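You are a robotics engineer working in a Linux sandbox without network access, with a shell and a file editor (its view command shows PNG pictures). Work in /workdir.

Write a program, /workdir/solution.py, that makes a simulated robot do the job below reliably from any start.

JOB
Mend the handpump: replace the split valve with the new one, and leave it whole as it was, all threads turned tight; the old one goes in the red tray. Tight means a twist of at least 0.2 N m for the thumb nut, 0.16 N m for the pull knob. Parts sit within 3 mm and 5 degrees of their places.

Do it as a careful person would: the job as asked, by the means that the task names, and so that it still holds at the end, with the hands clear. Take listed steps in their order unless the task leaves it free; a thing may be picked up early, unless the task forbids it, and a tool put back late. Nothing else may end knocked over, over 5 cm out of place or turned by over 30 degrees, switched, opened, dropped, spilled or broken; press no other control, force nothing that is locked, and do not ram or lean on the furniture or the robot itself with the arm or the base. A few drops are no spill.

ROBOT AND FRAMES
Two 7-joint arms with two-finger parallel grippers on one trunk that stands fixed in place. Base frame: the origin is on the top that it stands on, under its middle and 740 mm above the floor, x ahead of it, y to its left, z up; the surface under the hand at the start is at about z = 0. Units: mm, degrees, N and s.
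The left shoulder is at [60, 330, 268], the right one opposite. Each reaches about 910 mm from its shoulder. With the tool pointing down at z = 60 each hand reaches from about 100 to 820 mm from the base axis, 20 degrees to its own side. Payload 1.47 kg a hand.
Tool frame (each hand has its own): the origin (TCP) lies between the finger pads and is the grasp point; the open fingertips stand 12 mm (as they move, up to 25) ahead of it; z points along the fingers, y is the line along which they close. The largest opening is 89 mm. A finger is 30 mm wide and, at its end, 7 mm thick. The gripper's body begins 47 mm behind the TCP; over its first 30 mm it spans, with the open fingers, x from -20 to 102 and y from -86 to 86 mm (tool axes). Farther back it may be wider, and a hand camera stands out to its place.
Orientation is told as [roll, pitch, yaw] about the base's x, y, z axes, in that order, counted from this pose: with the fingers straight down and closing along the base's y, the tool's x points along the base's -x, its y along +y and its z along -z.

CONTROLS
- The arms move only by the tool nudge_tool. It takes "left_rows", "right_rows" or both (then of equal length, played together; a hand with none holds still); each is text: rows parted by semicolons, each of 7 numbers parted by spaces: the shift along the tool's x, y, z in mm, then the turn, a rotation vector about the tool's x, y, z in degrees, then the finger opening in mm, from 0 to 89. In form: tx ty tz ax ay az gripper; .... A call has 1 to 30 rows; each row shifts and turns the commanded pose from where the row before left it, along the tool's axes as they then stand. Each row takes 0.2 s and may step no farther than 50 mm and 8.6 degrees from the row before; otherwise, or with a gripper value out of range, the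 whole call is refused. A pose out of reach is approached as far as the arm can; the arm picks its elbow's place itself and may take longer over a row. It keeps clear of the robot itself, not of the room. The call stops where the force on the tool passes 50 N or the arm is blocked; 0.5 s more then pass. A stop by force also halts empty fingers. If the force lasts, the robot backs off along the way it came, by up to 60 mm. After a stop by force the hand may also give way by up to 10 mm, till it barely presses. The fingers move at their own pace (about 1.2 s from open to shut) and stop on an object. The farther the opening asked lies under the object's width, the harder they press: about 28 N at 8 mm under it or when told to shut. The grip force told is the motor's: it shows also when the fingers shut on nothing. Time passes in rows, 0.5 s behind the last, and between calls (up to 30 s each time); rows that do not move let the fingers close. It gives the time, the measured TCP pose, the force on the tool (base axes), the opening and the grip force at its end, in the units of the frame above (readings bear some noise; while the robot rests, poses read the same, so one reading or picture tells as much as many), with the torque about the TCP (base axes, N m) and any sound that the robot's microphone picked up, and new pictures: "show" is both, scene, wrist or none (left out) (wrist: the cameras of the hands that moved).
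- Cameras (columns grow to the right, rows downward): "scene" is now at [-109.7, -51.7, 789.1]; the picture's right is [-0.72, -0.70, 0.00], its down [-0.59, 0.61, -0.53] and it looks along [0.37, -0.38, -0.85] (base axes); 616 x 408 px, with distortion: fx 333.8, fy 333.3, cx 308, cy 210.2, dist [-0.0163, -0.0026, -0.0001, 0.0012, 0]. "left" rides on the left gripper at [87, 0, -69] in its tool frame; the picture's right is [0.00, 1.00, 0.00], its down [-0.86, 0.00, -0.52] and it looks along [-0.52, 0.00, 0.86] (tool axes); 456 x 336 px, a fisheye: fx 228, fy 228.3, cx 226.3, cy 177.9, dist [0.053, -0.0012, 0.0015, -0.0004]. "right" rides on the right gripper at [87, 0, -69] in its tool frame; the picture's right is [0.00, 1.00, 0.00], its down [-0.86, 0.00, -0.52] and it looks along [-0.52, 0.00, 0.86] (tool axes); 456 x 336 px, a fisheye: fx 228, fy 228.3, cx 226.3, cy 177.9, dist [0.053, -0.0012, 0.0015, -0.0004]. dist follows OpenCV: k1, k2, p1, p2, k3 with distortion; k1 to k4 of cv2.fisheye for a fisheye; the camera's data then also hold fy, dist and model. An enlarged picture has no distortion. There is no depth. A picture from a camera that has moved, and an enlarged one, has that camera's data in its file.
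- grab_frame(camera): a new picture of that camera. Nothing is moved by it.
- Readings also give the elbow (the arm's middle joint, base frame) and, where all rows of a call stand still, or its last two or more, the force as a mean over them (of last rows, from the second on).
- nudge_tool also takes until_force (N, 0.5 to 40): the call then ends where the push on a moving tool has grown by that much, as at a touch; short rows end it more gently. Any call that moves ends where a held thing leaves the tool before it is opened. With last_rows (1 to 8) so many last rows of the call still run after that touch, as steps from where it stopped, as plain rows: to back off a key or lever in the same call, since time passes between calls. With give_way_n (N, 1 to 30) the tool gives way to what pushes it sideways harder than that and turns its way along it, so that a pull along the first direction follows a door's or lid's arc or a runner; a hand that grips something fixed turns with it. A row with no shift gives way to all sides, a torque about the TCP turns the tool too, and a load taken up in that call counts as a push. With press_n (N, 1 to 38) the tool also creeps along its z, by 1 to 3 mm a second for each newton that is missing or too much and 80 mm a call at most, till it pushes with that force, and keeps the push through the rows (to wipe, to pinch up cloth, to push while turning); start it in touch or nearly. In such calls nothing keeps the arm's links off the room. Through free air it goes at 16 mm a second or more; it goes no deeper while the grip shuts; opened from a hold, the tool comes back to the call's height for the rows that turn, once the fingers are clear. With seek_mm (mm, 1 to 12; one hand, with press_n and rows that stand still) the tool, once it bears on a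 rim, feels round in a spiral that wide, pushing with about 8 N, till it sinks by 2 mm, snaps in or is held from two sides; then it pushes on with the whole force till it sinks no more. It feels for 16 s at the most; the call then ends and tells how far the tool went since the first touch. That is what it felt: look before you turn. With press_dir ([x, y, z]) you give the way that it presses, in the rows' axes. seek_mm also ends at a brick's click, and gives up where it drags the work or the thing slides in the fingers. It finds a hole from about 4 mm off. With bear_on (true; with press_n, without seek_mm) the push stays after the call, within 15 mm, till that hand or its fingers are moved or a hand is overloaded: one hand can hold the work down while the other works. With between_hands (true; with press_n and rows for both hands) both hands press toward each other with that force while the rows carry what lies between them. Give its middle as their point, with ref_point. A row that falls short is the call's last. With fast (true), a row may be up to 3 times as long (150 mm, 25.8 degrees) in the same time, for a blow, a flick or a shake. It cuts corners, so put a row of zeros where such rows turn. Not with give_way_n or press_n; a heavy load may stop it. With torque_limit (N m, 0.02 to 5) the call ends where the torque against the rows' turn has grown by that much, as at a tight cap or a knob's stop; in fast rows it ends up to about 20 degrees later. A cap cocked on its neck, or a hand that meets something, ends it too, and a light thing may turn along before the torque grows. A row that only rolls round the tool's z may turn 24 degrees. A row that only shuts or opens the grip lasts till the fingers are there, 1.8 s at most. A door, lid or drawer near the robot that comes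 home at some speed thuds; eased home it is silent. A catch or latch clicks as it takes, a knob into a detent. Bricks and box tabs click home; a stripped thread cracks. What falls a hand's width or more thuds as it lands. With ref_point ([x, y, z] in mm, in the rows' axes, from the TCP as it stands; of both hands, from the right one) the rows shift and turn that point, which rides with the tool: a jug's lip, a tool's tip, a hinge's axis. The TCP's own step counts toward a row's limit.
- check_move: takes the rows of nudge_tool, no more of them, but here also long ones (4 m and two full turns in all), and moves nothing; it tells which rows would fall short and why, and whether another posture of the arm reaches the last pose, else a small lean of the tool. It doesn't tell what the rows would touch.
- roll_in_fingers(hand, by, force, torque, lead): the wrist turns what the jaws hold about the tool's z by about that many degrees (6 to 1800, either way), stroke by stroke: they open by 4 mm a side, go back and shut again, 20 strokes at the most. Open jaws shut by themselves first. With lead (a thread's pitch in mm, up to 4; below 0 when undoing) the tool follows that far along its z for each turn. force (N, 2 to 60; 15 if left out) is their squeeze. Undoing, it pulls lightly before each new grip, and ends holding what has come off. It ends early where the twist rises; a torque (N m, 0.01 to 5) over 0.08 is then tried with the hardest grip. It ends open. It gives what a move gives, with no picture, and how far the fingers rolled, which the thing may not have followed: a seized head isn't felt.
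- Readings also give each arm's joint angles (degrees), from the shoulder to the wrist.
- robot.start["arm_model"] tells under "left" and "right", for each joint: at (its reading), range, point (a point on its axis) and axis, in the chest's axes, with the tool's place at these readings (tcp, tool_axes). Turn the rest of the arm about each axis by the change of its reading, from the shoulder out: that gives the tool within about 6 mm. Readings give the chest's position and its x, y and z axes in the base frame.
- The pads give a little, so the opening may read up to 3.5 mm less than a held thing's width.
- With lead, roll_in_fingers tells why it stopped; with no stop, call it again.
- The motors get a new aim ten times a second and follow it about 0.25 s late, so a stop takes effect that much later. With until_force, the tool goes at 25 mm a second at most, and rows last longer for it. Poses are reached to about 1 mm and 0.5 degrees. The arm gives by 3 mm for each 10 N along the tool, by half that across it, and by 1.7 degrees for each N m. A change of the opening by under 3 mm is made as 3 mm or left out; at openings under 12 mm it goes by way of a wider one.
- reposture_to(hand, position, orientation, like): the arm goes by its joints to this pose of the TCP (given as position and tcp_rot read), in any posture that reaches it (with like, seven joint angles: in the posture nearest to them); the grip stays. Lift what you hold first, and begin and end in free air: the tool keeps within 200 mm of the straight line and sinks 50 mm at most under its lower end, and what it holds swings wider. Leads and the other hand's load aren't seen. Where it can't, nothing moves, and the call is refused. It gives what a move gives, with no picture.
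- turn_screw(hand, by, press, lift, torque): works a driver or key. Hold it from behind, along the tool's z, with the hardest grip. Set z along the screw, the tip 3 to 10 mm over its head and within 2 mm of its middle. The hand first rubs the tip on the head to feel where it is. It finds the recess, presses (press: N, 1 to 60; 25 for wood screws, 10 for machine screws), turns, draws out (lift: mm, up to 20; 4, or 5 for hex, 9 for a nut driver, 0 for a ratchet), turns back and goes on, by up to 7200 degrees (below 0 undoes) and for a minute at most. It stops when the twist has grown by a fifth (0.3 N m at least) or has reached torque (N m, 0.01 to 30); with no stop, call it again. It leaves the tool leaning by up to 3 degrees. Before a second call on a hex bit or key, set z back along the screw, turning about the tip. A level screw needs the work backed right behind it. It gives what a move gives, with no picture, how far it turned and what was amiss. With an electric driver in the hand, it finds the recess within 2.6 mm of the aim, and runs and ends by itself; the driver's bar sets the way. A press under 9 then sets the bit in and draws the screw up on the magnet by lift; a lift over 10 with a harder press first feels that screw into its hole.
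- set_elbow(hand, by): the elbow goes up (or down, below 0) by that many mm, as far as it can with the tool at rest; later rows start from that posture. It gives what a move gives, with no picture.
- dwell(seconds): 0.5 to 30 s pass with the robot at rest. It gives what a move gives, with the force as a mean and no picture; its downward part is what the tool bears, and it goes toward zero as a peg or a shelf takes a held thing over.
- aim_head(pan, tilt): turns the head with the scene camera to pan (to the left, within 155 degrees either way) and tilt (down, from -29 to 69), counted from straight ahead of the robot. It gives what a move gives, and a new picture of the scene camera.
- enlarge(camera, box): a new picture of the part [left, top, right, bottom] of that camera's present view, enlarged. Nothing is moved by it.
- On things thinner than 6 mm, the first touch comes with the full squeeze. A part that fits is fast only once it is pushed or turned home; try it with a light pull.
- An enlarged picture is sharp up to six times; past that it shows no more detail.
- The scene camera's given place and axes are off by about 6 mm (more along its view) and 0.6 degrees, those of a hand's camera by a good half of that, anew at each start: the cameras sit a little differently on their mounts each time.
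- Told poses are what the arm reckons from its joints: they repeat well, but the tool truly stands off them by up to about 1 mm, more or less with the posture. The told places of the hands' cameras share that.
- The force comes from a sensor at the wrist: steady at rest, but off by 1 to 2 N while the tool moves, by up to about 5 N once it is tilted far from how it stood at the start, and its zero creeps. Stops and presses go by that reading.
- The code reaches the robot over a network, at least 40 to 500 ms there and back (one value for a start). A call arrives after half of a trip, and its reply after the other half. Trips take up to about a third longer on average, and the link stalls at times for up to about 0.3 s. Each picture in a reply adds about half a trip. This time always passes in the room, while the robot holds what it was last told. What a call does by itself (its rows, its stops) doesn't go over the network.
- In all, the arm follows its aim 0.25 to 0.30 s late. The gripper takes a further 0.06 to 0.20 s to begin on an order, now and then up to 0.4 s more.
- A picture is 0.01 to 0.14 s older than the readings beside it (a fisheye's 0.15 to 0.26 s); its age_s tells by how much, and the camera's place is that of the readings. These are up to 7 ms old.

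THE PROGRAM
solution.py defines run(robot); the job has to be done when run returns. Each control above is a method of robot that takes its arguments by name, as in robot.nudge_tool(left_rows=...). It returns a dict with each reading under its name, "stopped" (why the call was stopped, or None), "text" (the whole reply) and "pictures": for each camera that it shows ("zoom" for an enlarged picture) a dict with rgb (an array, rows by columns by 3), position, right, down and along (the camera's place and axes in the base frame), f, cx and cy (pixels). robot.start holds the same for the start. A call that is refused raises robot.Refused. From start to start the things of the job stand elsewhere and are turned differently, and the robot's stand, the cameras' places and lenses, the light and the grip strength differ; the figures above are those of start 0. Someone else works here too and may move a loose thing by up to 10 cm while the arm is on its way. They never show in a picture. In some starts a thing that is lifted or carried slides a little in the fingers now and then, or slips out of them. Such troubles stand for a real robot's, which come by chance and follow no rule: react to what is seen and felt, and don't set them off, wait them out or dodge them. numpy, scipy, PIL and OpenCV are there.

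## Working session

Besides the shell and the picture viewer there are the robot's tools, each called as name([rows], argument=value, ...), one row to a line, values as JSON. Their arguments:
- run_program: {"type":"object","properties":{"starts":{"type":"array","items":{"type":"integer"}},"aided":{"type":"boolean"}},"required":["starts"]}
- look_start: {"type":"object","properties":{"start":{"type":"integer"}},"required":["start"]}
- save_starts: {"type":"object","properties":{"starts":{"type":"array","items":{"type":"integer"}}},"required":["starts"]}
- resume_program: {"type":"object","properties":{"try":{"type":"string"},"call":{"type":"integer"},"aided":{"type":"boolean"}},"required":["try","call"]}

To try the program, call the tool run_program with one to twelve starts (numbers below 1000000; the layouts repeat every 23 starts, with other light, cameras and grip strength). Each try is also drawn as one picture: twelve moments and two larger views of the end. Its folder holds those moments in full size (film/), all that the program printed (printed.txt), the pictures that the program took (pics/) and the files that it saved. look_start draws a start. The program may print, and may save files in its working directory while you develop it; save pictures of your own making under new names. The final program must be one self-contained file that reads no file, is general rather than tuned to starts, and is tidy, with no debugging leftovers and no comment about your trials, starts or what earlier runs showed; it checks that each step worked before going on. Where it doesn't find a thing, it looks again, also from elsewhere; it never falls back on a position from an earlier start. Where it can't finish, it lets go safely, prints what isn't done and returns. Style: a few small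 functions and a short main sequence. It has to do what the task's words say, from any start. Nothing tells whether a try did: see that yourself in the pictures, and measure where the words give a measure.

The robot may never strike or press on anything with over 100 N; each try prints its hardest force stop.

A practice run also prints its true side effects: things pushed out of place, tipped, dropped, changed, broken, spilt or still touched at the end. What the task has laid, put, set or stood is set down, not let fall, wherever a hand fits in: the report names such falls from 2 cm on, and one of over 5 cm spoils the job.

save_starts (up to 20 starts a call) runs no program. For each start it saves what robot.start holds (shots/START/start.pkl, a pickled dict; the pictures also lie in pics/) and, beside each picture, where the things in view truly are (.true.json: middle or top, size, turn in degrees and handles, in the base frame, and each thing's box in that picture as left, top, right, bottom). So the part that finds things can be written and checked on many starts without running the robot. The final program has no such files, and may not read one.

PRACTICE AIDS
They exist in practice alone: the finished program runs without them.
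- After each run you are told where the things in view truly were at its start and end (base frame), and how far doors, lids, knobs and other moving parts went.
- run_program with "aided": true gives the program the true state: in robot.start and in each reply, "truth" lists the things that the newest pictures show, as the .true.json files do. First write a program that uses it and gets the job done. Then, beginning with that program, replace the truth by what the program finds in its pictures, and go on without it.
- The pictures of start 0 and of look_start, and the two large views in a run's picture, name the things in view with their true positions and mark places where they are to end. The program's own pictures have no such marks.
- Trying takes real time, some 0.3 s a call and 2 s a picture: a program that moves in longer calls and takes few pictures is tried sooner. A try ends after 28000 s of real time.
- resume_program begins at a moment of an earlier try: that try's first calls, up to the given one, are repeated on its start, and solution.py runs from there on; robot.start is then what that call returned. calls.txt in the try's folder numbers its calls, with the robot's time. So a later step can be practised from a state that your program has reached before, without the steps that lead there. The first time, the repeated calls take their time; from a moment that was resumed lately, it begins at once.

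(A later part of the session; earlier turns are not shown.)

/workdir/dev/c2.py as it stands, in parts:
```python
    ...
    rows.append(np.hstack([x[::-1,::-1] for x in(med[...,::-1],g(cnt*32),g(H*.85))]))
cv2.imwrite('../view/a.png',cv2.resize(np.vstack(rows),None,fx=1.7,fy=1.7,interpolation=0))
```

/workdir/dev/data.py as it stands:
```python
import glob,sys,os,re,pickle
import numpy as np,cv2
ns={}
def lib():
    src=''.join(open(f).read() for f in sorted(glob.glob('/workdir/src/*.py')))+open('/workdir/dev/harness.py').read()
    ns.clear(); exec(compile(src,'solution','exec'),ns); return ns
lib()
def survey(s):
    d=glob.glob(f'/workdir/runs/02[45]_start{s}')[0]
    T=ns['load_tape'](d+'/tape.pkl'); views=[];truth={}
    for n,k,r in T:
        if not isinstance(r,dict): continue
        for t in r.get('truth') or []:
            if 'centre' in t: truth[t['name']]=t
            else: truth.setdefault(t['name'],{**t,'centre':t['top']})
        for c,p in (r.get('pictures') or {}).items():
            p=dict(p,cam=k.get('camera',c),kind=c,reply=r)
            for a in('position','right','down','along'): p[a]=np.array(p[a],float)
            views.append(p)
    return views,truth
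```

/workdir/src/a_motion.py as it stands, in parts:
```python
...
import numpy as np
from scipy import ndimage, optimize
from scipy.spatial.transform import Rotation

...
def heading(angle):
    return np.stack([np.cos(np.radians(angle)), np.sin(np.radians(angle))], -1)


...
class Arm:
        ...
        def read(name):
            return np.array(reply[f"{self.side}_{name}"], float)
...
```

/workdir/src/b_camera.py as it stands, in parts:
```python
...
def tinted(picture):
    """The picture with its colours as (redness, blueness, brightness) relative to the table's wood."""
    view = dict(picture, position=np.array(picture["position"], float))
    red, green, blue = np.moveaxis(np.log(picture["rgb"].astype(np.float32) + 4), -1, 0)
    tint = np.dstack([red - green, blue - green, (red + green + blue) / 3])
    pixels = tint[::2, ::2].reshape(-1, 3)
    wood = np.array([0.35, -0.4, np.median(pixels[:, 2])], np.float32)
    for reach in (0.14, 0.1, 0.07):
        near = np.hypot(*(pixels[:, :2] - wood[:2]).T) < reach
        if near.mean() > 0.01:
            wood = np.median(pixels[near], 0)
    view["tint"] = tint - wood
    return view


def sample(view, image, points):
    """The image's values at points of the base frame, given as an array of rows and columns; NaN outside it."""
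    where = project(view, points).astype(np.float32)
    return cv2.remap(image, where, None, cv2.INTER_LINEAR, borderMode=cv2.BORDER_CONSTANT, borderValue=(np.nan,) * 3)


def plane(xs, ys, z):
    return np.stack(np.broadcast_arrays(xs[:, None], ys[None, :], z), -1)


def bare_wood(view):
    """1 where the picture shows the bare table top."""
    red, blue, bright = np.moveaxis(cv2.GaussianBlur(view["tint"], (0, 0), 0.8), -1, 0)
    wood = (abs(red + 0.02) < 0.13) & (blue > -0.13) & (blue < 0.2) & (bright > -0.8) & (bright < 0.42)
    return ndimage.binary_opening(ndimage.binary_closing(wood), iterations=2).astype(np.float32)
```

View /workdir/view/a.png

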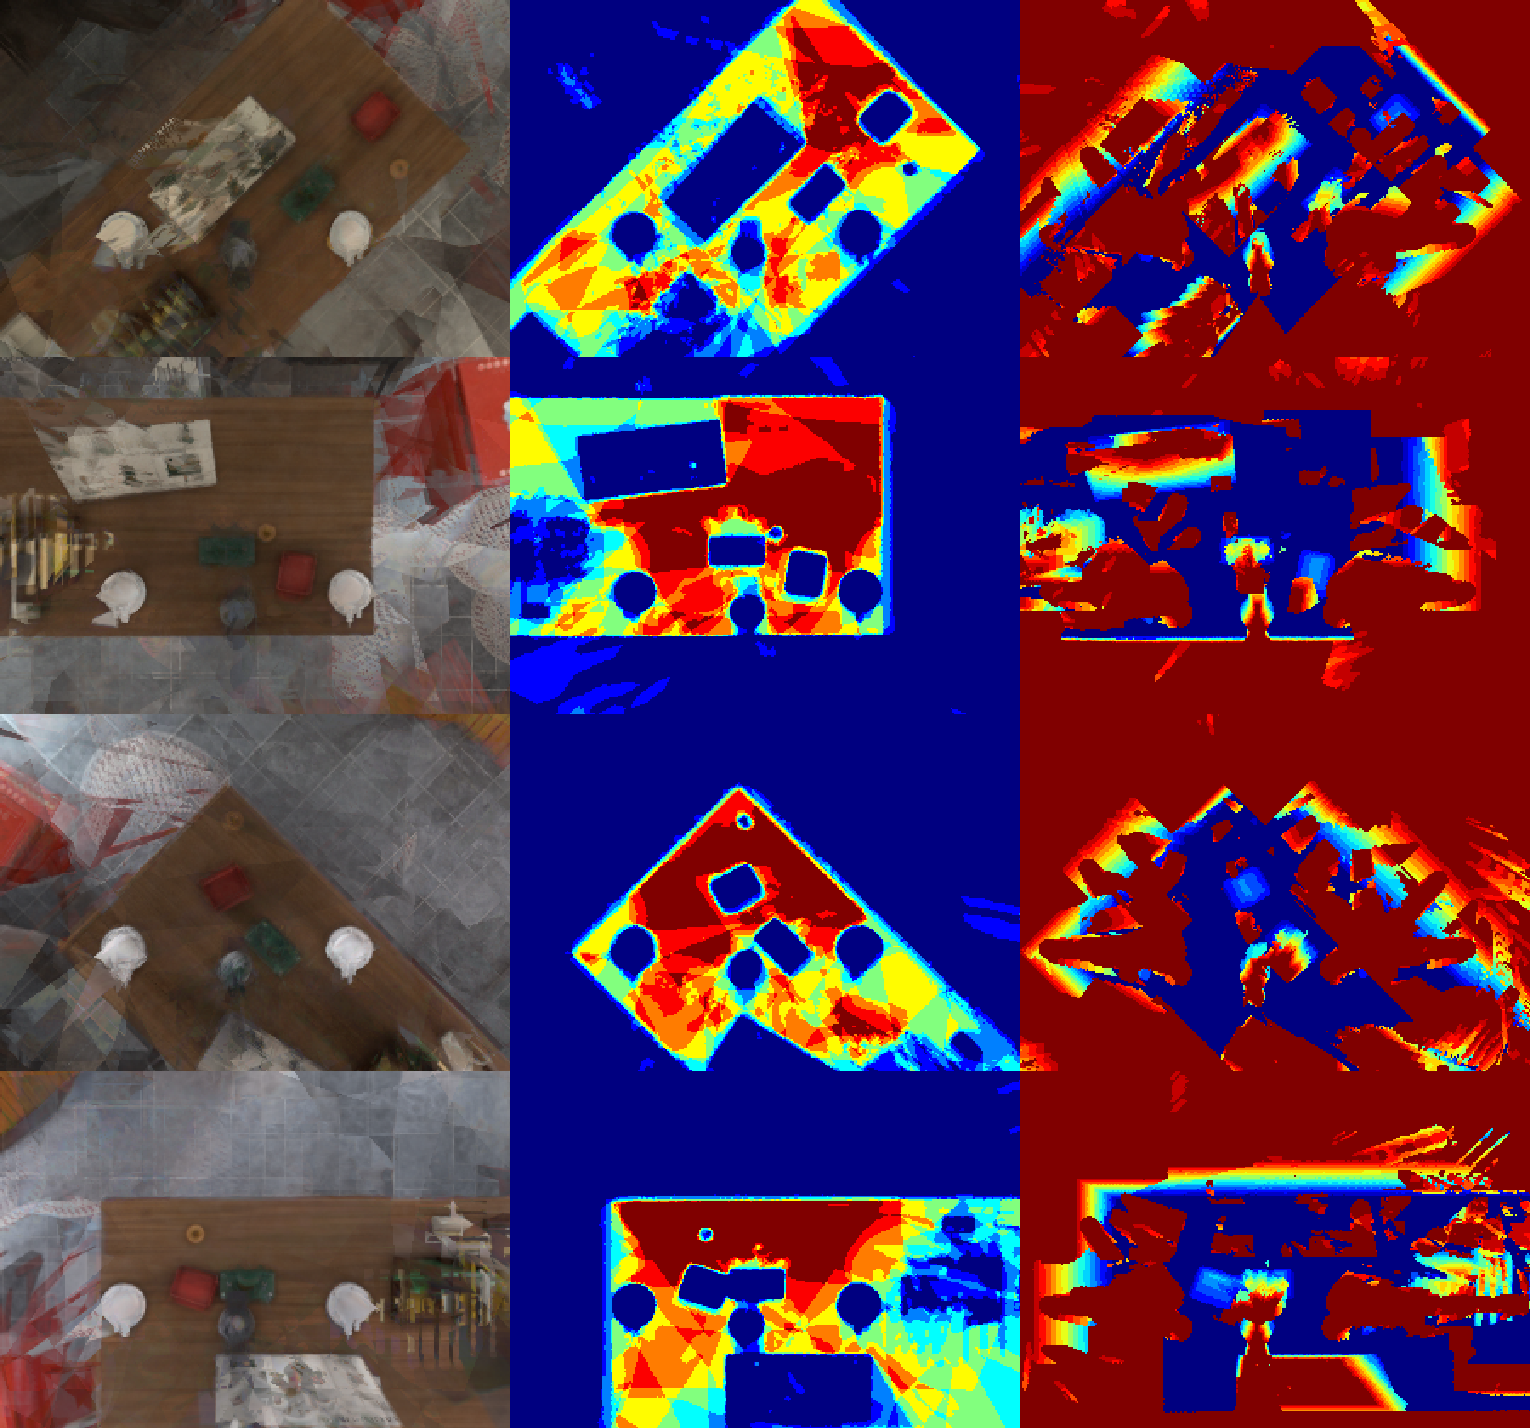

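```bash
cd /workdir; python3 - <<'E'
p='src/a_motion.py'
s=open(p).read()
s=s.replace("from scipy import ndimage, optimize\n","from scipy import ndimage, optimize, signal\n")
open(p,'w').write(s)
E
cat >> src/b_camera.py <<'E'


def fused(views, xs, ys, z=5):
    """The colours of a level plane, by the vote of the views; 0 (like wood) where none sees it."""
    colours = np.array([sample(view, view["tint"], plane(xs, ys, z)) for view in views])
    colours[:, np.isnan(colours).all((0, 3))] = 0
    return np.nanmedian(colours, 0)


def likeness(colours, colour):
    """0 to 1: how near the colours are to this one, given with its leeway."""
    middle, leeway = np.array(colour)
    return np.exp(-0.5 * (((colours - middle) / leeway) ** 2).sum(-1))


def peak(scores, xs, ys):
    """The place of the highest score, between the cells, and that score."""
    i, j = np.unravel_index(np.argmax(scores), scores.shape)
    place = []
    for line, k, axis in ((scores[:, j], i, xs), (scores[i], j, ys)):
        before, top, after = line[np.clip([k - 1, k, k + 1], 0, len(line) - 1)]
        place.append(axis[k] + (axis[1] - axis[0]) * 0.5 * (after - before) / (2 * top - before - after + 1e-9))
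    return np.array(place), scores[i, j]


def find_patch(image, xs, ys, size, turns):
    """The rectangle (or, with one size, disc) that stands out most in the image: place, turn, contrast."""
    reach = np.arange(-int(size[0] * 0.7 / (xs[1] - xs[0])) - 4, int(size[0] * 0.7 / (xs[1] - xs[0])) + 5) * (xs[1] - xs[0])
    offsets, best = plane(reach, reach, 0)[..., :2], (None, 0, -1)
    for turn in turns:
        if len(size) == 1:
            beyond = np.linalg.norm(offsets, axis=-1) - size[0] / 2
        else:
            beyond = np.maximum(abs(offsets @ heading(turn)) - size[0] / 2, abs(offsets @ heading(turn + 90)) - size[1] / 2)
        inside, around = np.clip(0.5 - beyond / 5, 0, 1), np.clip(2 - abs(beyond - 10) / 5, 0, 1)
        kernel = inside / inside.sum() - around / around.sum()
        place, score = peak(cv2.filter2D(image.astype(np.float32), -1, kernel, borderType=cv2.BORDER_CONSTANT), xs, ys)
        if score > best[2]:
            best = place, turn, score
    return best


def find_rings(view, guess, rings, reach, cell):
    """Where level circles (radius, height) on one axis best fit the edges in the view, and how well (0 to 1)."""
    steps, total = int(reach / cell), 0
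    for radius, z in rings:
        rim = int(radius / cell) + 3
        span = np.arange(-steps - rim, steps + rim + 1) * cell
        patch = sample(view, view["tint"], plane(guess[0] + span, guess[1] + span, z))
        along_x, along_y = np.nan_to_num(np.gradient(cv2.GaussianBlur(patch * (1.5, 1.5, 1), (0, 0), 1), axis=(0, 1)))
        edges = ((along_x + 1j * along_y) ** 2).sum(-1) / ((along_x ** 2 + along_y ** 2).sum(-1) + 0.04 ** 2)
        offset = np.add.outer(np.arange(-rim, rim + 1), 1j * np.arange(-rim, rim + 1))
        ring = np.exp(-0.5 * ((abs(offset) - radius / cell) / 0.8) ** 2)
        total += signal.fftconvolve(edges, ring * np.exp(-2j * np.angle(offset)) / ring.sum(), "valid").real
    span = np.arange(-steps, steps + 1) * cell
    return peak(total / len(rings), guess[0] + span, guess[1] + span)
E
cat > dev/c3.py <<'E'
from data import *
globals().update(ns)
GREEN=((-0.63,0.15,-0.3),(0.2,0.25,0.7)); RED=((0.6,0.2,-0.1),(0.2,0.2,0.6)); TAN=((0,-0.2,0.38),(0.12,0.14,0.25))
xs,ys=np.arange(-300,750,4.),np.arange(-800,800,4.)
for s in range(23):
    V,T=survey(s); V=[tinted(v) for v in V[3:13]]
    C=fused(V,xs,ys); o=[]
    for name,col,size,turns in(('pull knob',GREEN,(170,95),range(0,180,5)),('red tray',RED,(120,96),range(0,180,5)),('new valve',TAN,(52,),[0])):
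        im=likeness(C,col); p,y,sc=find_patch(im,xs,ys,size,turns)
        t=T[name]; im[np.hypot(xs[:,None]-p[0],ys[None]-p[1])<size[0]*.7]=0
        o.append('%5.1f %5.1f y%3d s%.2f 2nd %.2f'%(*(p-t['centre'][:2]),(y-t['yaw']+90)%180-90 if len(size)>1 else 0,sc,find_patch(im,xs,ys,size,turns)[2]))
    print('%2d'%s,' | '.join(o))
E
cd dev; time python3 c3.py 2>&1 | grep -v Warn
```

```text
 0   1.7  -0.3 y  0 s0.53 2nd 0.09 |   2.1  -1.1 y  0 s0.80 2nd 0.10 |   6.7   0.3 y  0 s0.23 2nd 0.16
 1   3.9  -0.9 y  0 s0.47 2nd 0.12 |  -8.0 -37.9 y-43 s0.11 2nd 0.00 |   9.8   4.2 y  0 s0.48 2nd 0.12
 2  -0.5   1.2 y  0 s0.68 2nd 0.09 |  -0.3   0.1 y  0 s0.84 2nd 0.45 |   1.6   1.2 y  0 s0.33 2nd 0.18
 3   3.8   1.8 y  0 s0.59 2nd 0.08 |   5.9   5.7 y  0 s0.70 2nd 0.30 |   2.3   3.6 y  0 s0.37 2nd 0.34
 4   2.1   1.4 y  0 s0.52 2nd 0.13 |   4.0  -6.8 y 10 s0.53 2nd 0.00 | -185.5 623.7 y  0 s0.16 2nd 0.16
 5   4.6   1.7 y  0 s0.60 2nd 0.08 |   5.8  -3.4 y  2 s0.75 2nd 0.08 |   5.5   1.8 y  0 s0.41 2nd 0.14
 6   0.0   4.1 y  0 s0.51 2nd 0.11 |  -1.7   1.5 y  2 s0.74 2nd 0.39 |  -2.7   5.7 y  0 s0.28 2nd 0.26
 7  -0.5  -3.5 y  0 s0.47 2nd 0.08 |  -0.2  -5.9 y -1 s0.72 2nd 0.10 |  -0.6  -2.2 y  0 s0.33 2nd 0.21
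 8  -0.7   3.7 y  0 s0.50 2nd 0.15 |   1.7   3.9 y  3 s0.78 2nd 0.00 |  -1.2  -1.3 y  0 s0.37 2nd 0.11
 9   2.0  -3.0 y  0 s0.47 2nd 0.10 |   2.8  -3.4 y -3 s0.74 2nd 0.11 | -464.3 657.7 y  0 s0.14 2nd 0.13
10   2.7   2.0 y  0 s0.51 2nd 0.13 |   1.9   0.1 y  0 s0.81 2nd 0.00 | -248.9 1063.2 y  0 s0.13 2nd 0.12
11  -2.4  -3.1 y  0 s0.54 2nd 0.08 |  -0.6  -0.8 y -2 s0.84 2nd 0.33 |  -1.6  -0.6 y  0 s0.34 2nd 0.28
12  -0.1  -0.2 y  0 s0.64 2nd 0.08 |  -0.3   1.3 y -1 s0.83 2nd 0.40 |   1.4   1.5 y  0 s0.21 2nd 0.09
13   1.9   2.6 y  0 s0.56 2nd 0.11 |   1.5   4.5 y -2 s0.83 2nd 0.42 |   0.3   4.0 y  0 s0.40 2nd 0.25
14   2.0   2.4 y  0 s0.53 2nd 0.09 |  64.6  -6.3 y-82 s0.01 2nd 0.00 | -31.2 791.1 y  0 s0.12 2nd 0.13
15   1.6   2.0 y  0 s0.57 2nd 0.08 |   2.5   5.4 y  0 s0.74 2nd 0.29 |   0.3   3.4 y  0 s0.36 2nd 0.17
16   1.5   2.2 y  0 s0.53 2nd 0.13 |  55.5 -43.3 y -7 s0.10 2nd 0.00 |  -5.7  -4.8 y  0 s0.34 2nd 0.15
17  -3.8  -3.0 y  0 s0.33 2nd 0.12 |  -4.6   2.2 y -3 s0.81 2nd 0.37 |   1.3   1.4 y  0 s0.26 2nd 0.25
18  -2.3  -0.9 y  0 s0.57 2nd 0.09 |  -0.9   0.7 y  0 s0.74 2nd 0.34 |  -1.7   0.6 y  0 s0.40 2nd 0.18
19   7.0   4.9 y  0 s0.49 2nd 0.09 |   0.1  -0.5 y -2 s0.71 2nd 0.33 |  -0.3   3.2 y  0 s0.38 2nd 0.21
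20   2.6  -1.6 y  0 s0.52 2nd 0.10 |   6.0  -0.9 y -4 s0.79 2nd 0.38 |  -0.6  -5.4 y  0 s0.39 2nd 0.25
21   1.3   1.8 y  0 s0.64 2nd 0.07 |   1.7   3.4 y  3 s0.84 2nd 0.45 |   3.2   4.2 y  0 s0.32 2nd 0.10
22   0.8  -0.6 y  0 s0.51 2nd 0.12 |  -3.5   4.0 y  0 s0.73 2nd 0.38 |   0.5  -1.2 y  0 s0.22 2nd 0.15
real	0m30.168s
user	0m29.677s
sys	0m0.625s
```

```bash
cd /workdir; python3 - <<'E'
p='src/b_camera.py'
s=open(p).read()
a=s.index('def fused(');b=s.index('def likeness(')
s=s[:a]+'''def fused(views, xs, ys, z=5):
    """The colours of a level plane by the vote of the views. Grey, as of the robot in the way, has no vote."""
    colours = np.array([sample(view, view["tint"], plane(xs, ys, z)) for view in views])
    colours[(colours[..., 0] < -0.15) & (colours[..., 0] > -0.48) & (colours[..., 1] > 0.15)] = np.nan
    colours[:, np.isfinite(colours[..., 0]).sum(0) < min(2, len(views))] = (-0.35, 0.4, 0)
    return np.nanmedian(colours, 0)


'''+s[b:]
open(p,'w').write(s)
E
cat > dev/c3.py <<'E'
from data import *
globals().update(ns)
GREEN=((-0.63,0.15,-0.3),(0.15,0.25,0.7)); RED=((0.6,0.2,-0.1),(0.2,0.2,0.6)); TAN=((0,-0.2,0.38),(0.12,0.12,0.25))
xs,ys=np.arange(-300,750,4.),np.arange(-800,800,4.)
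ims=[]
for s in range(23):
    V,T=survey(s); V=[tinted(v) for v in V[3:13]]
    C=fused(V,xs,ys); o=[]
    votes=sum((sample(v,bare_wood(v),plane(xs,ys,0))>.5)*1 for v in V)
    clear=ndimage.binary_opening(votes>=3,iterations=3)
    lab,n=ndimage.label(clear); clear=lab==np.argmax(np.bincount(lab[clear]))
    hull=cv2.fillConvexPoly(np.zeros(clear.shape,np.uint8),cv2.convexHull(cv2.findNonZero(clear.astype(np.uint8))),1)>0
    for name,col,size,turns in(('pull knob',GREEN,(170,95),range(0,180,5)),('red tray',RED,(120,96),range(0,180,5)),('new valve',TAN,(52,),[0])):
        im=likeness(C,col)*hull; p,y,sc=find_patch(im,xs,ys,size,turns)
        t=T[name]; im[np.hypot(xs[:,None]-p[0],ys[None]-p[1])<size[0]*.7]=0
        o.append('%5.1f %5.1f y%3d s%.2f 2nd %.2f'%(*(p-t['centre'][:2]),(y-t['yaw']+90)%180-90 if len(size)>1 else 0,sc,find_patch(im,xs,ys,size,turns)[2]))
    print('%2d'%s,' | '.join(o))
    im=np.clip(np.exp(np.dstack([C[...,1]-.4,0*C[...,0],C[...,0]+.35])+C[...,2:])*90,0,255); im[~clear]=im[~clear]*.8+(60,0,0); im[~hull]*=.3
    ims.append(cv2.putText(np.ascontiguousarray(im[::-1,::-1]).astype(np.uint8),str(s),(3,14),0,.5,(255,255,255)))
ims.append(ims[0]*0)
cv2.imwrite('../view/a.png',np.vstack([np.hstack(ims[i:i+4]) for i in range(0,24,4)]))
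E
cd dev; time python3 c3.py 2>&1 | grep -v Warn
```

```text
 0   2.0  -0.6 y  0 s0.65 2nd 0.13 |   1.8  -0.8 y  0 s0.77 2nd 0.00 |   2.0  -0.2 y  0 s0.39 2nd 0.11
 1   3.2  -1.5 y  0 s0.61 2nd 0.11 |   3.3  -2.5 y  2 s0.75 2nd 0.01 |   8.0   3.9 y  0 s0.49 2nd 0.17
 2   2.1   1.1 y  0 s0.71 2nd 0.18 |  -0.6  -0.5 y  0 s0.80 2nd 0.02 |   1.6   1.3 y  0 s0.35 2nd 0.29
 3   2.8   3.2 y  0 s0.61 2nd 0.10 |   4.9   6.0 y  0 s0.69 2nd 0.01 |   2.9   3.2 y  0 s0.43 2nd 0.18
 4   1.1   0.5 y  0 s0.62 2nd 0.22 |   0.5  -2.7 y  0 s0.53 2nd 0.00 |   1.6  -1.4 y  0 s0.27 2nd 0.15
 5   4.5   0.6 y  0 s0.65 2nd 0.12 |   3.5  -3.0 y  2 s0.71 2nd 0.00 |   5.6   1.5 y  0 s0.40 2nd 0.12
 6   1.5   0.7 y -5 s0.62 2nd 0.10 |  -3.0   1.2 y  2 s0.70 2nd 0.00 |  -2.0   6.3 y  0 s0.37 2nd 0.08
 7   0.9  -5.1 y  0 s0.58 2nd 0.15 |   0.0  -6.1 y -1 s0.61 2nd 0.00 |  -1.8  -2.7 y  0 s0.34 2nd 0.20
 8  -0.1   0.7 y  0 s0.65 2nd 0.17 |  -0.7   1.8 y -2 s0.81 2nd 0.01 |  -1.6   0.2 y  0 s0.39 2nd 0.17
 9   3.0  -3.1 y  0 s0.63 2nd 0.17 |   0.5  -2.9 y  2 s0.72 2nd 0.00 |   2.2  -2.5 y  0 s0.41 2nd 0.15
10   1.0   1.0 y  0 s0.62 2nd 0.20 |   2.7  -0.1 y  0 s0.75 2nd 0.01 |   4.4  -0.1 y  0 s0.34 2nd 0.12
11  -1.8  -2.0 y -5 s0.66 2nd 0.12 |  -1.2  -1.1 y -2 s0.84 2nd 0.01 |  -1.2  -0.8 y  0 s0.37 2nd 0.19
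12   0.5   0.0 y  0 s0.70 2nd 0.16 |  -0.7  -0.2 y -1 s0.81 2nd 0.01 | 202.1 686.9 y  0 s0.22 2nd 0.17
13   2.2   2.4 y  0 s0.60 2nd 0.09 |   0.1   4.7 y -2 s0.81 2nd 0.01 |  -0.5   3.5 y  0 s0.44 2nd 0.15
14   5.4   3.2 y  0 s0.61 2nd 0.14 |   1.2   2.9 y -2 s0.46 2nd 0.01 |   6.0   2.3 y  0 s0.39 2nd 0.17
15   2.3   1.3 y  0 s0.55 2nd 0.13 |   1.0   5.4 y  0 s0.69 2nd 0.00 |   0.2   3.1 y  0 s0.36 2nd 0.12
16   2.9  -0.8 y -5 s0.65 2nd 0.10 |   0.6  -0.7 y  3 s0.62 2nd 0.00 |  -2.1  -1.2 y  0 s0.27 2nd 0.12
17  -0.3   0.1 y  0 s0.36 2nd 0.05 |  -4.6   2.5 y -3 s0.76 2nd 0.00 |   1.5   1.5 y  0 s0.26 2nd 0.19
18  -0.6  -0.2 y  0 s0.56 2nd 0.14 |  -2.6   1.0 y  0 s0.67 2nd 0.01 |  -0.9   0.7 y  0 s0.39 2nd 0.24
19   2.5   3.3 y  0 s0.59 2nd 0.09 |   0.1  -0.0 y -2 s0.69 2nd 0.00 |   0.4   3.5 y  0 s0.39 2nd 0.15
20   6.7  -2.1 y  0 s0.57 2nd 0.08 |   2.4   0.4 y -4 s0.71 2nd 0.02 |   0.2  -4.7 y  0 s0.40 2nd 0.20
21   5.0   1.0 y  0 s0.70 2nd 0.17 |   0.1   2.9 y  3 s0.81 2nd 0.01 |   4.6   4.1 y  0 s0.28 2nd 0.15
22  -0.4   0.2 y  0 s0.55 2nd 0.15 |  -1.6   5.2 y -5 s0.65 2nd 0.03 |   0.2  -2.7 y  0 s0.33 2nd 0.11
real	0m28.834s
user	0m28.756s
sys	0m0.569s
```

View /workdir/view/a.png

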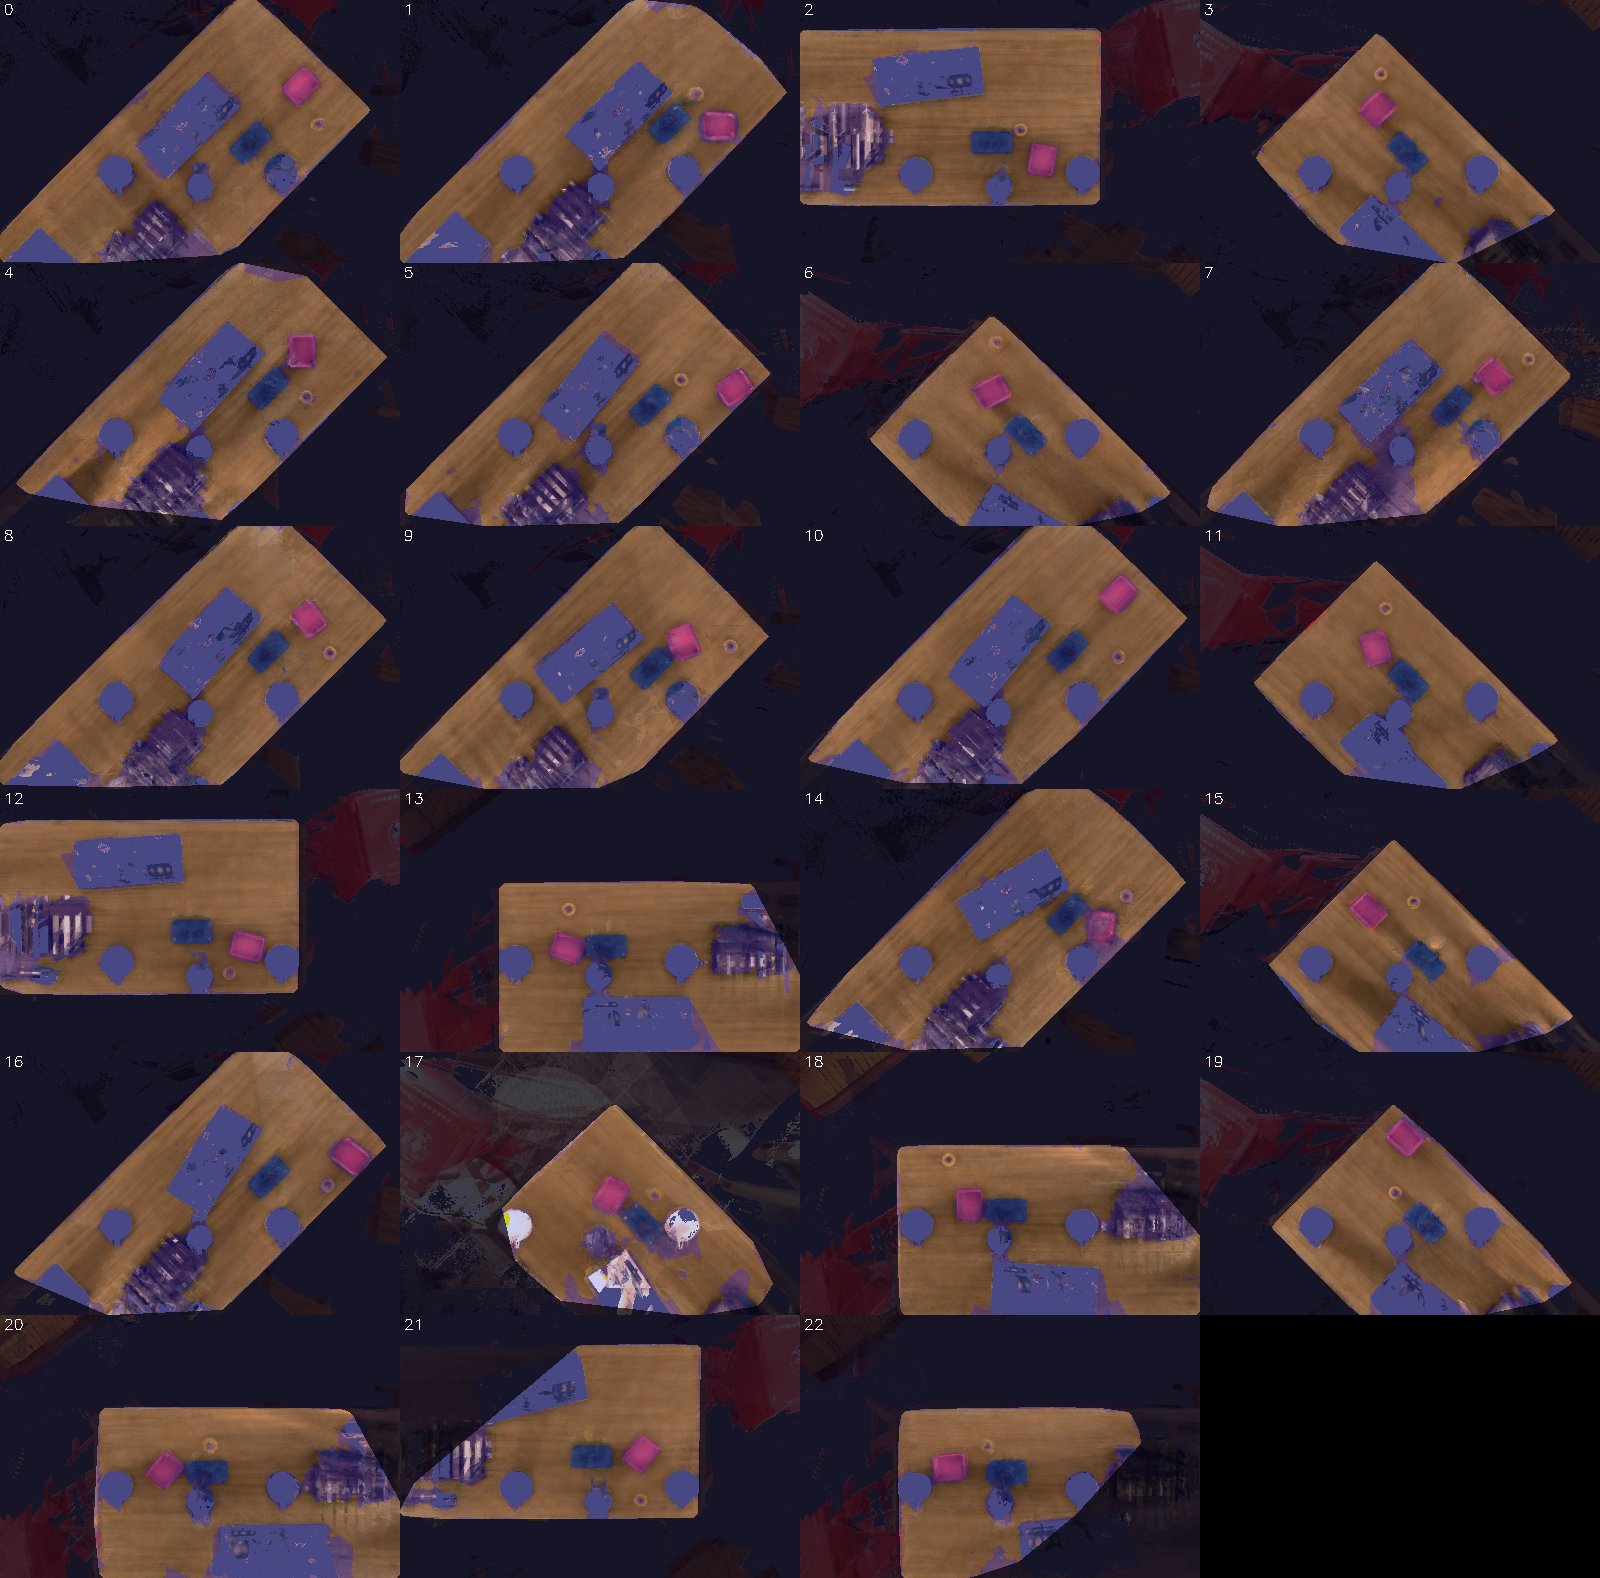

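```bash
cd /workdir/dev; cat > c4.py <<'E'
from data import *
globals().update(ns)
rows=[]
for s,ids in((21,(3,4,5,12)),(22,(7,8,9,10)),(17,(3,6,7,11))):
    V,T=survey(s); a=[];b=[]
    for i in ids:
        v=tinted(V[i]); im=cv2.resize(v['rgb'][...,::-1],(400,290)); m=cv2.resize(bare_wood(v),(400,290))>.5
        im=(255*(im/255)**.7).astype(np.uint8); e=m^ndimage.binary_erosion(m); im[e]=(0,255,0); a.append(im)
    rows.append(np.hstack(a))
cv2.imwrite('../view/a.png',np.vstack(rows))
E
python3 c4.py
```

```text
(no output)
```

View /workdir/view/a.png

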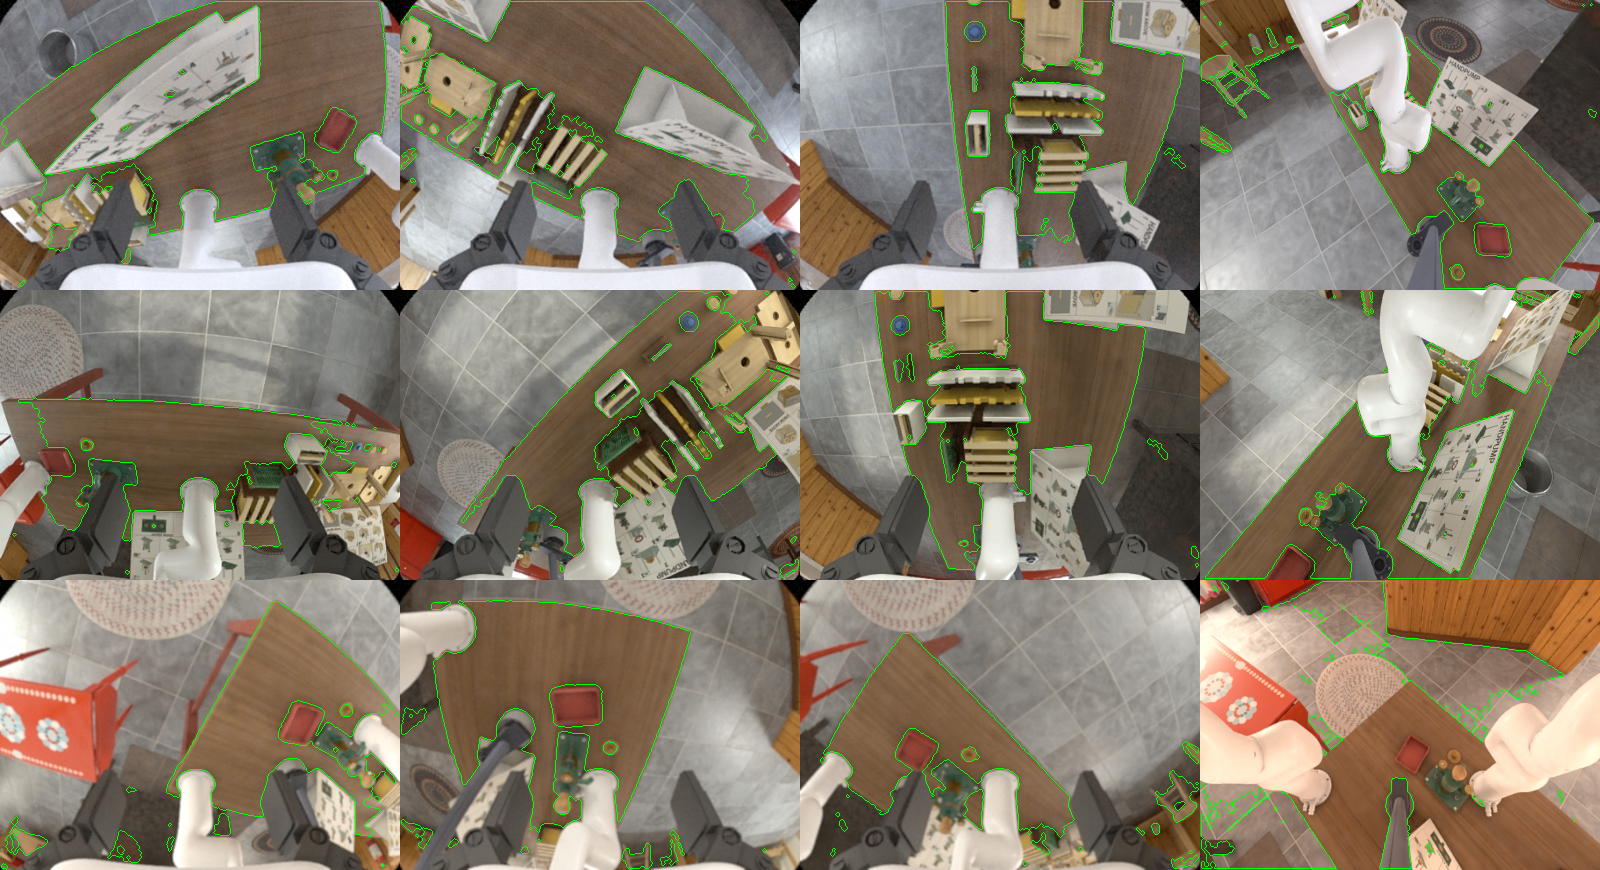

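```bash
cd /workdir/dev; cat > c5.py <<'E'
from data import *
globals().update(ns)
xs,ys=np.arange(-20,260,5.),np.arange(-220,220,5.)
for s in range(23):
    V,T=survey(s); o=[]
    for v in V[3:13]:
        r,g,b=np.moveaxis(np.log(v['rgb'].astype(np.float32)+4),-1,0)
        c=sample(v,np.dstack([r-g,b-g,(r+g+b)/3]),plane(xs,ys,0)).reshape(-1,3)
        c=c[(c[:,0]>.18)&(c[:,1]<-.15)&(c[:,0]<.75)]
        o.append('%3.0f %3.0f'%tuple(100*np.median(c,0)[:2]) if len(c)>300 else '   -   ')
    print('%2d'%s,' |'.join(o))
E
python3 c5.py
```

```text
 0  31 -38 | 34 -46 |   -    | 35 -45 | 35 -46 | 31 -43 | 31 -48 | 41 -51 | 41 -51 | 41 -50
 1  37 -39 | 35 -37 | 32 -31 | 32 -34 | 35 -37 | 31 -31 | 32 -29 | 34 -36 | 34 -35 | 34 -35
 2  35 -39 | 34 -37 | 29 -30 | 37 -40 | 36 -39 | 35 -37 | 32 -32 | 33 -41 | 33 -41 | 34 -42
 3  39 -48 | 36 -41 | 41 -51 | 37 -48 | 39 -52 | 39 -51 | 30 -33 | 40 -48 | 40 -49 | 41 -50
 4  36 -51 | 38 -56 | 34 -44 | 34 -44 | 34 -45 | 29 -39 | 31 -40 | 36 -49 | 36 -49 | 36 -49
 5  31 -33 | 34 -42 |   -    | 34 -42 | 30 -35 | 27 -35 | 30 -43 | 39 -47 | 40 -48 | 39 -47
 6  34 -36 | 31 -29 | 34 -31 | 35 -35 | 35 -36 | 33 -32 | 31 -23 | 30 -35 | 31 -37 | 31 -36
 7  36 -44 | 37 -50 |   -    | 40 -49 | 34 -41 | 30 -38 | 34 -51 | 44 -53 | 44 -52 | 44 -52
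 8  37 -42 | 37 -40 | 34 -34 | 36 -38 | 39 -42 | 34 -35 | 37 -40 | 40 -41 | 39 -41 | 39 -41
 9  29 -28 | 29 -27 |   -    | 32 -31 | 33 -31 | 30 -29 | 33 -33 | 37 -40 | 37 -40 | 37 -40
10  28 -31 | 32 -40 |   -    | 29 -37 | 31 -41 | 27 -38 | 31 -40 | 25 -34 | 25 -34 | 25 -33
11  33 -38 | 32 -35 | 28 -30 | 33 -39 | 34 -41 | 34 -42 | 30 -31 | 34 -41 | 33 -41 | 34 -41
12  31 -39 | 32 -39 | 28 -34 | 37 -43 | 36 -41 | 37 -40 | 30 -31 | 36 -45 | 36 -44 | 36 -45
13  34 -33 | 31 -26 | 27 -20 | 30 -30 | 30 -29 | 31 -30 | 29 -28 | 37 -33 | 37 -33 | 37 -33
14  34 -29 | 47 -51 | 44 -45 | 36 -40 | 36 -39 | 35 -39 | 38 -44 | 40 -48 | 40 -48 | 39 -47
15  33 -38 | 30 -31 | 32 -36 | 39 -45 | 41 -50 | 38 -45 | 28 -27 | 37 -47 | 38 -48 | 38 -49
16  39 -49 | 39 -51 | 36 -45 | 34 -44 | 36 -48 | 29 -38 | 34 -47 | 40 -48 | 40 -48 | 40 -48
17  36 -43 | 35 -42 | 31 -33 | 38 -46 | 38 -46 | 37 -44 | 31 -28 | 56 -58 | 57 -58 | 57 -59
18  34 -40 | 32 -35 | 25 -21 | 38 -43 | 39 -44 | 38 -43 | 36 -36 | 37 -42 | 37 -43 | 37 -42
19  30 -37 | 27 -33 | 25 -30 | 33 -43 | 33 -42 | 30 -38 | 21 -22 | 32 -36 | 32 -37 | 32 -38
20  40 -48 | 30 -30 | 26 -24 | 27 -37 | 28 -37 | 27 -38 | 25 -31 | 35 -44 | 35 -44 | 35 -44
21  29 -28 | 28 -27 | 27 -26 | 32 -32 | 30 -30 | 32 -31 | 30 -27 | 36 -37 | 36 -38 | 36 -37
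22  39 -48 | 34 -37 | 25 -23 | 32 -46 | 33 -46 | 31 -42 | 29 -37 | 35 -47 | 35 -47 | 34 -46
```

```bash
cd /workdir; python3 - <<'E'
p='src/b_camera.py'
s=open(p).read()
a=s.index('    pixels = tint[::2');b=s.index('    for reach in (0.14')
s=s[:a]+'''    pixels = tint[::2, ::2].reshape(-1, 3)
    ahead = sample(view, tint, plane(np.arange(-20, 260, 5.0), np.arange(-220, 220, 5.0), 0)).reshape(-1, 3)
    warm = ahead[(ahead[:, 0] > 0.18) & (ahead[:, 0] < 0.75) & (ahead[:, 1] < -0.15)]
    wood = np.median(warm, 0) if len(warm) > 1000 else np.float32([0.35, -0.4, np.median(pixels[:, 2])])
'''+s[b:]
s=s.replace("for reach in (0.14, 0.1, 0.07)","for reach in (0.12, 0.09, 0.07)")
open(p,'w').write(s)
E
cd dev; cat > c6.py <<'E'
from data import *
globals().update(ns)
ims=[]
for s in(0,13):
    V,T=survey(s); Z=[v for v in V if v['kind']=='zoom']; p=np.array(T['pull knob']['centre'][:2]); y=T['pull knob']['yaw']
    for v,z in((Z[1],13),(Z[0],13),(Z[1],164)):
        g=plane(np.arange(-100,100,.33),np.arange(-65,65,.33),z); P=np.dstack([p+g[...,:1]*heading(y)+g[...,1:2]*heading(y+90),g[...,2]])
        im=np.nan_to_num(sample(v,v['rgb'].astype(np.float32),P)).astype(np.uint8)[...,::-1].copy()
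        for k in range(-100,100,10): cv2.line(im,(0,int((k+100)/.33)),(8 if k else 30,int((k+100)/.33)),(0,255,255))
        for k in range(-60,65,10): cv2.line(im,(int((k+65)/.33),0),(int((k+65)/.33),8 if k else 30),(0,255,255))
        ims.append(im)
cv2.imwrite('../view/a.png',np.hstack(ims[:5]))
E
python3 c6.py
```

```text
(no output)
```

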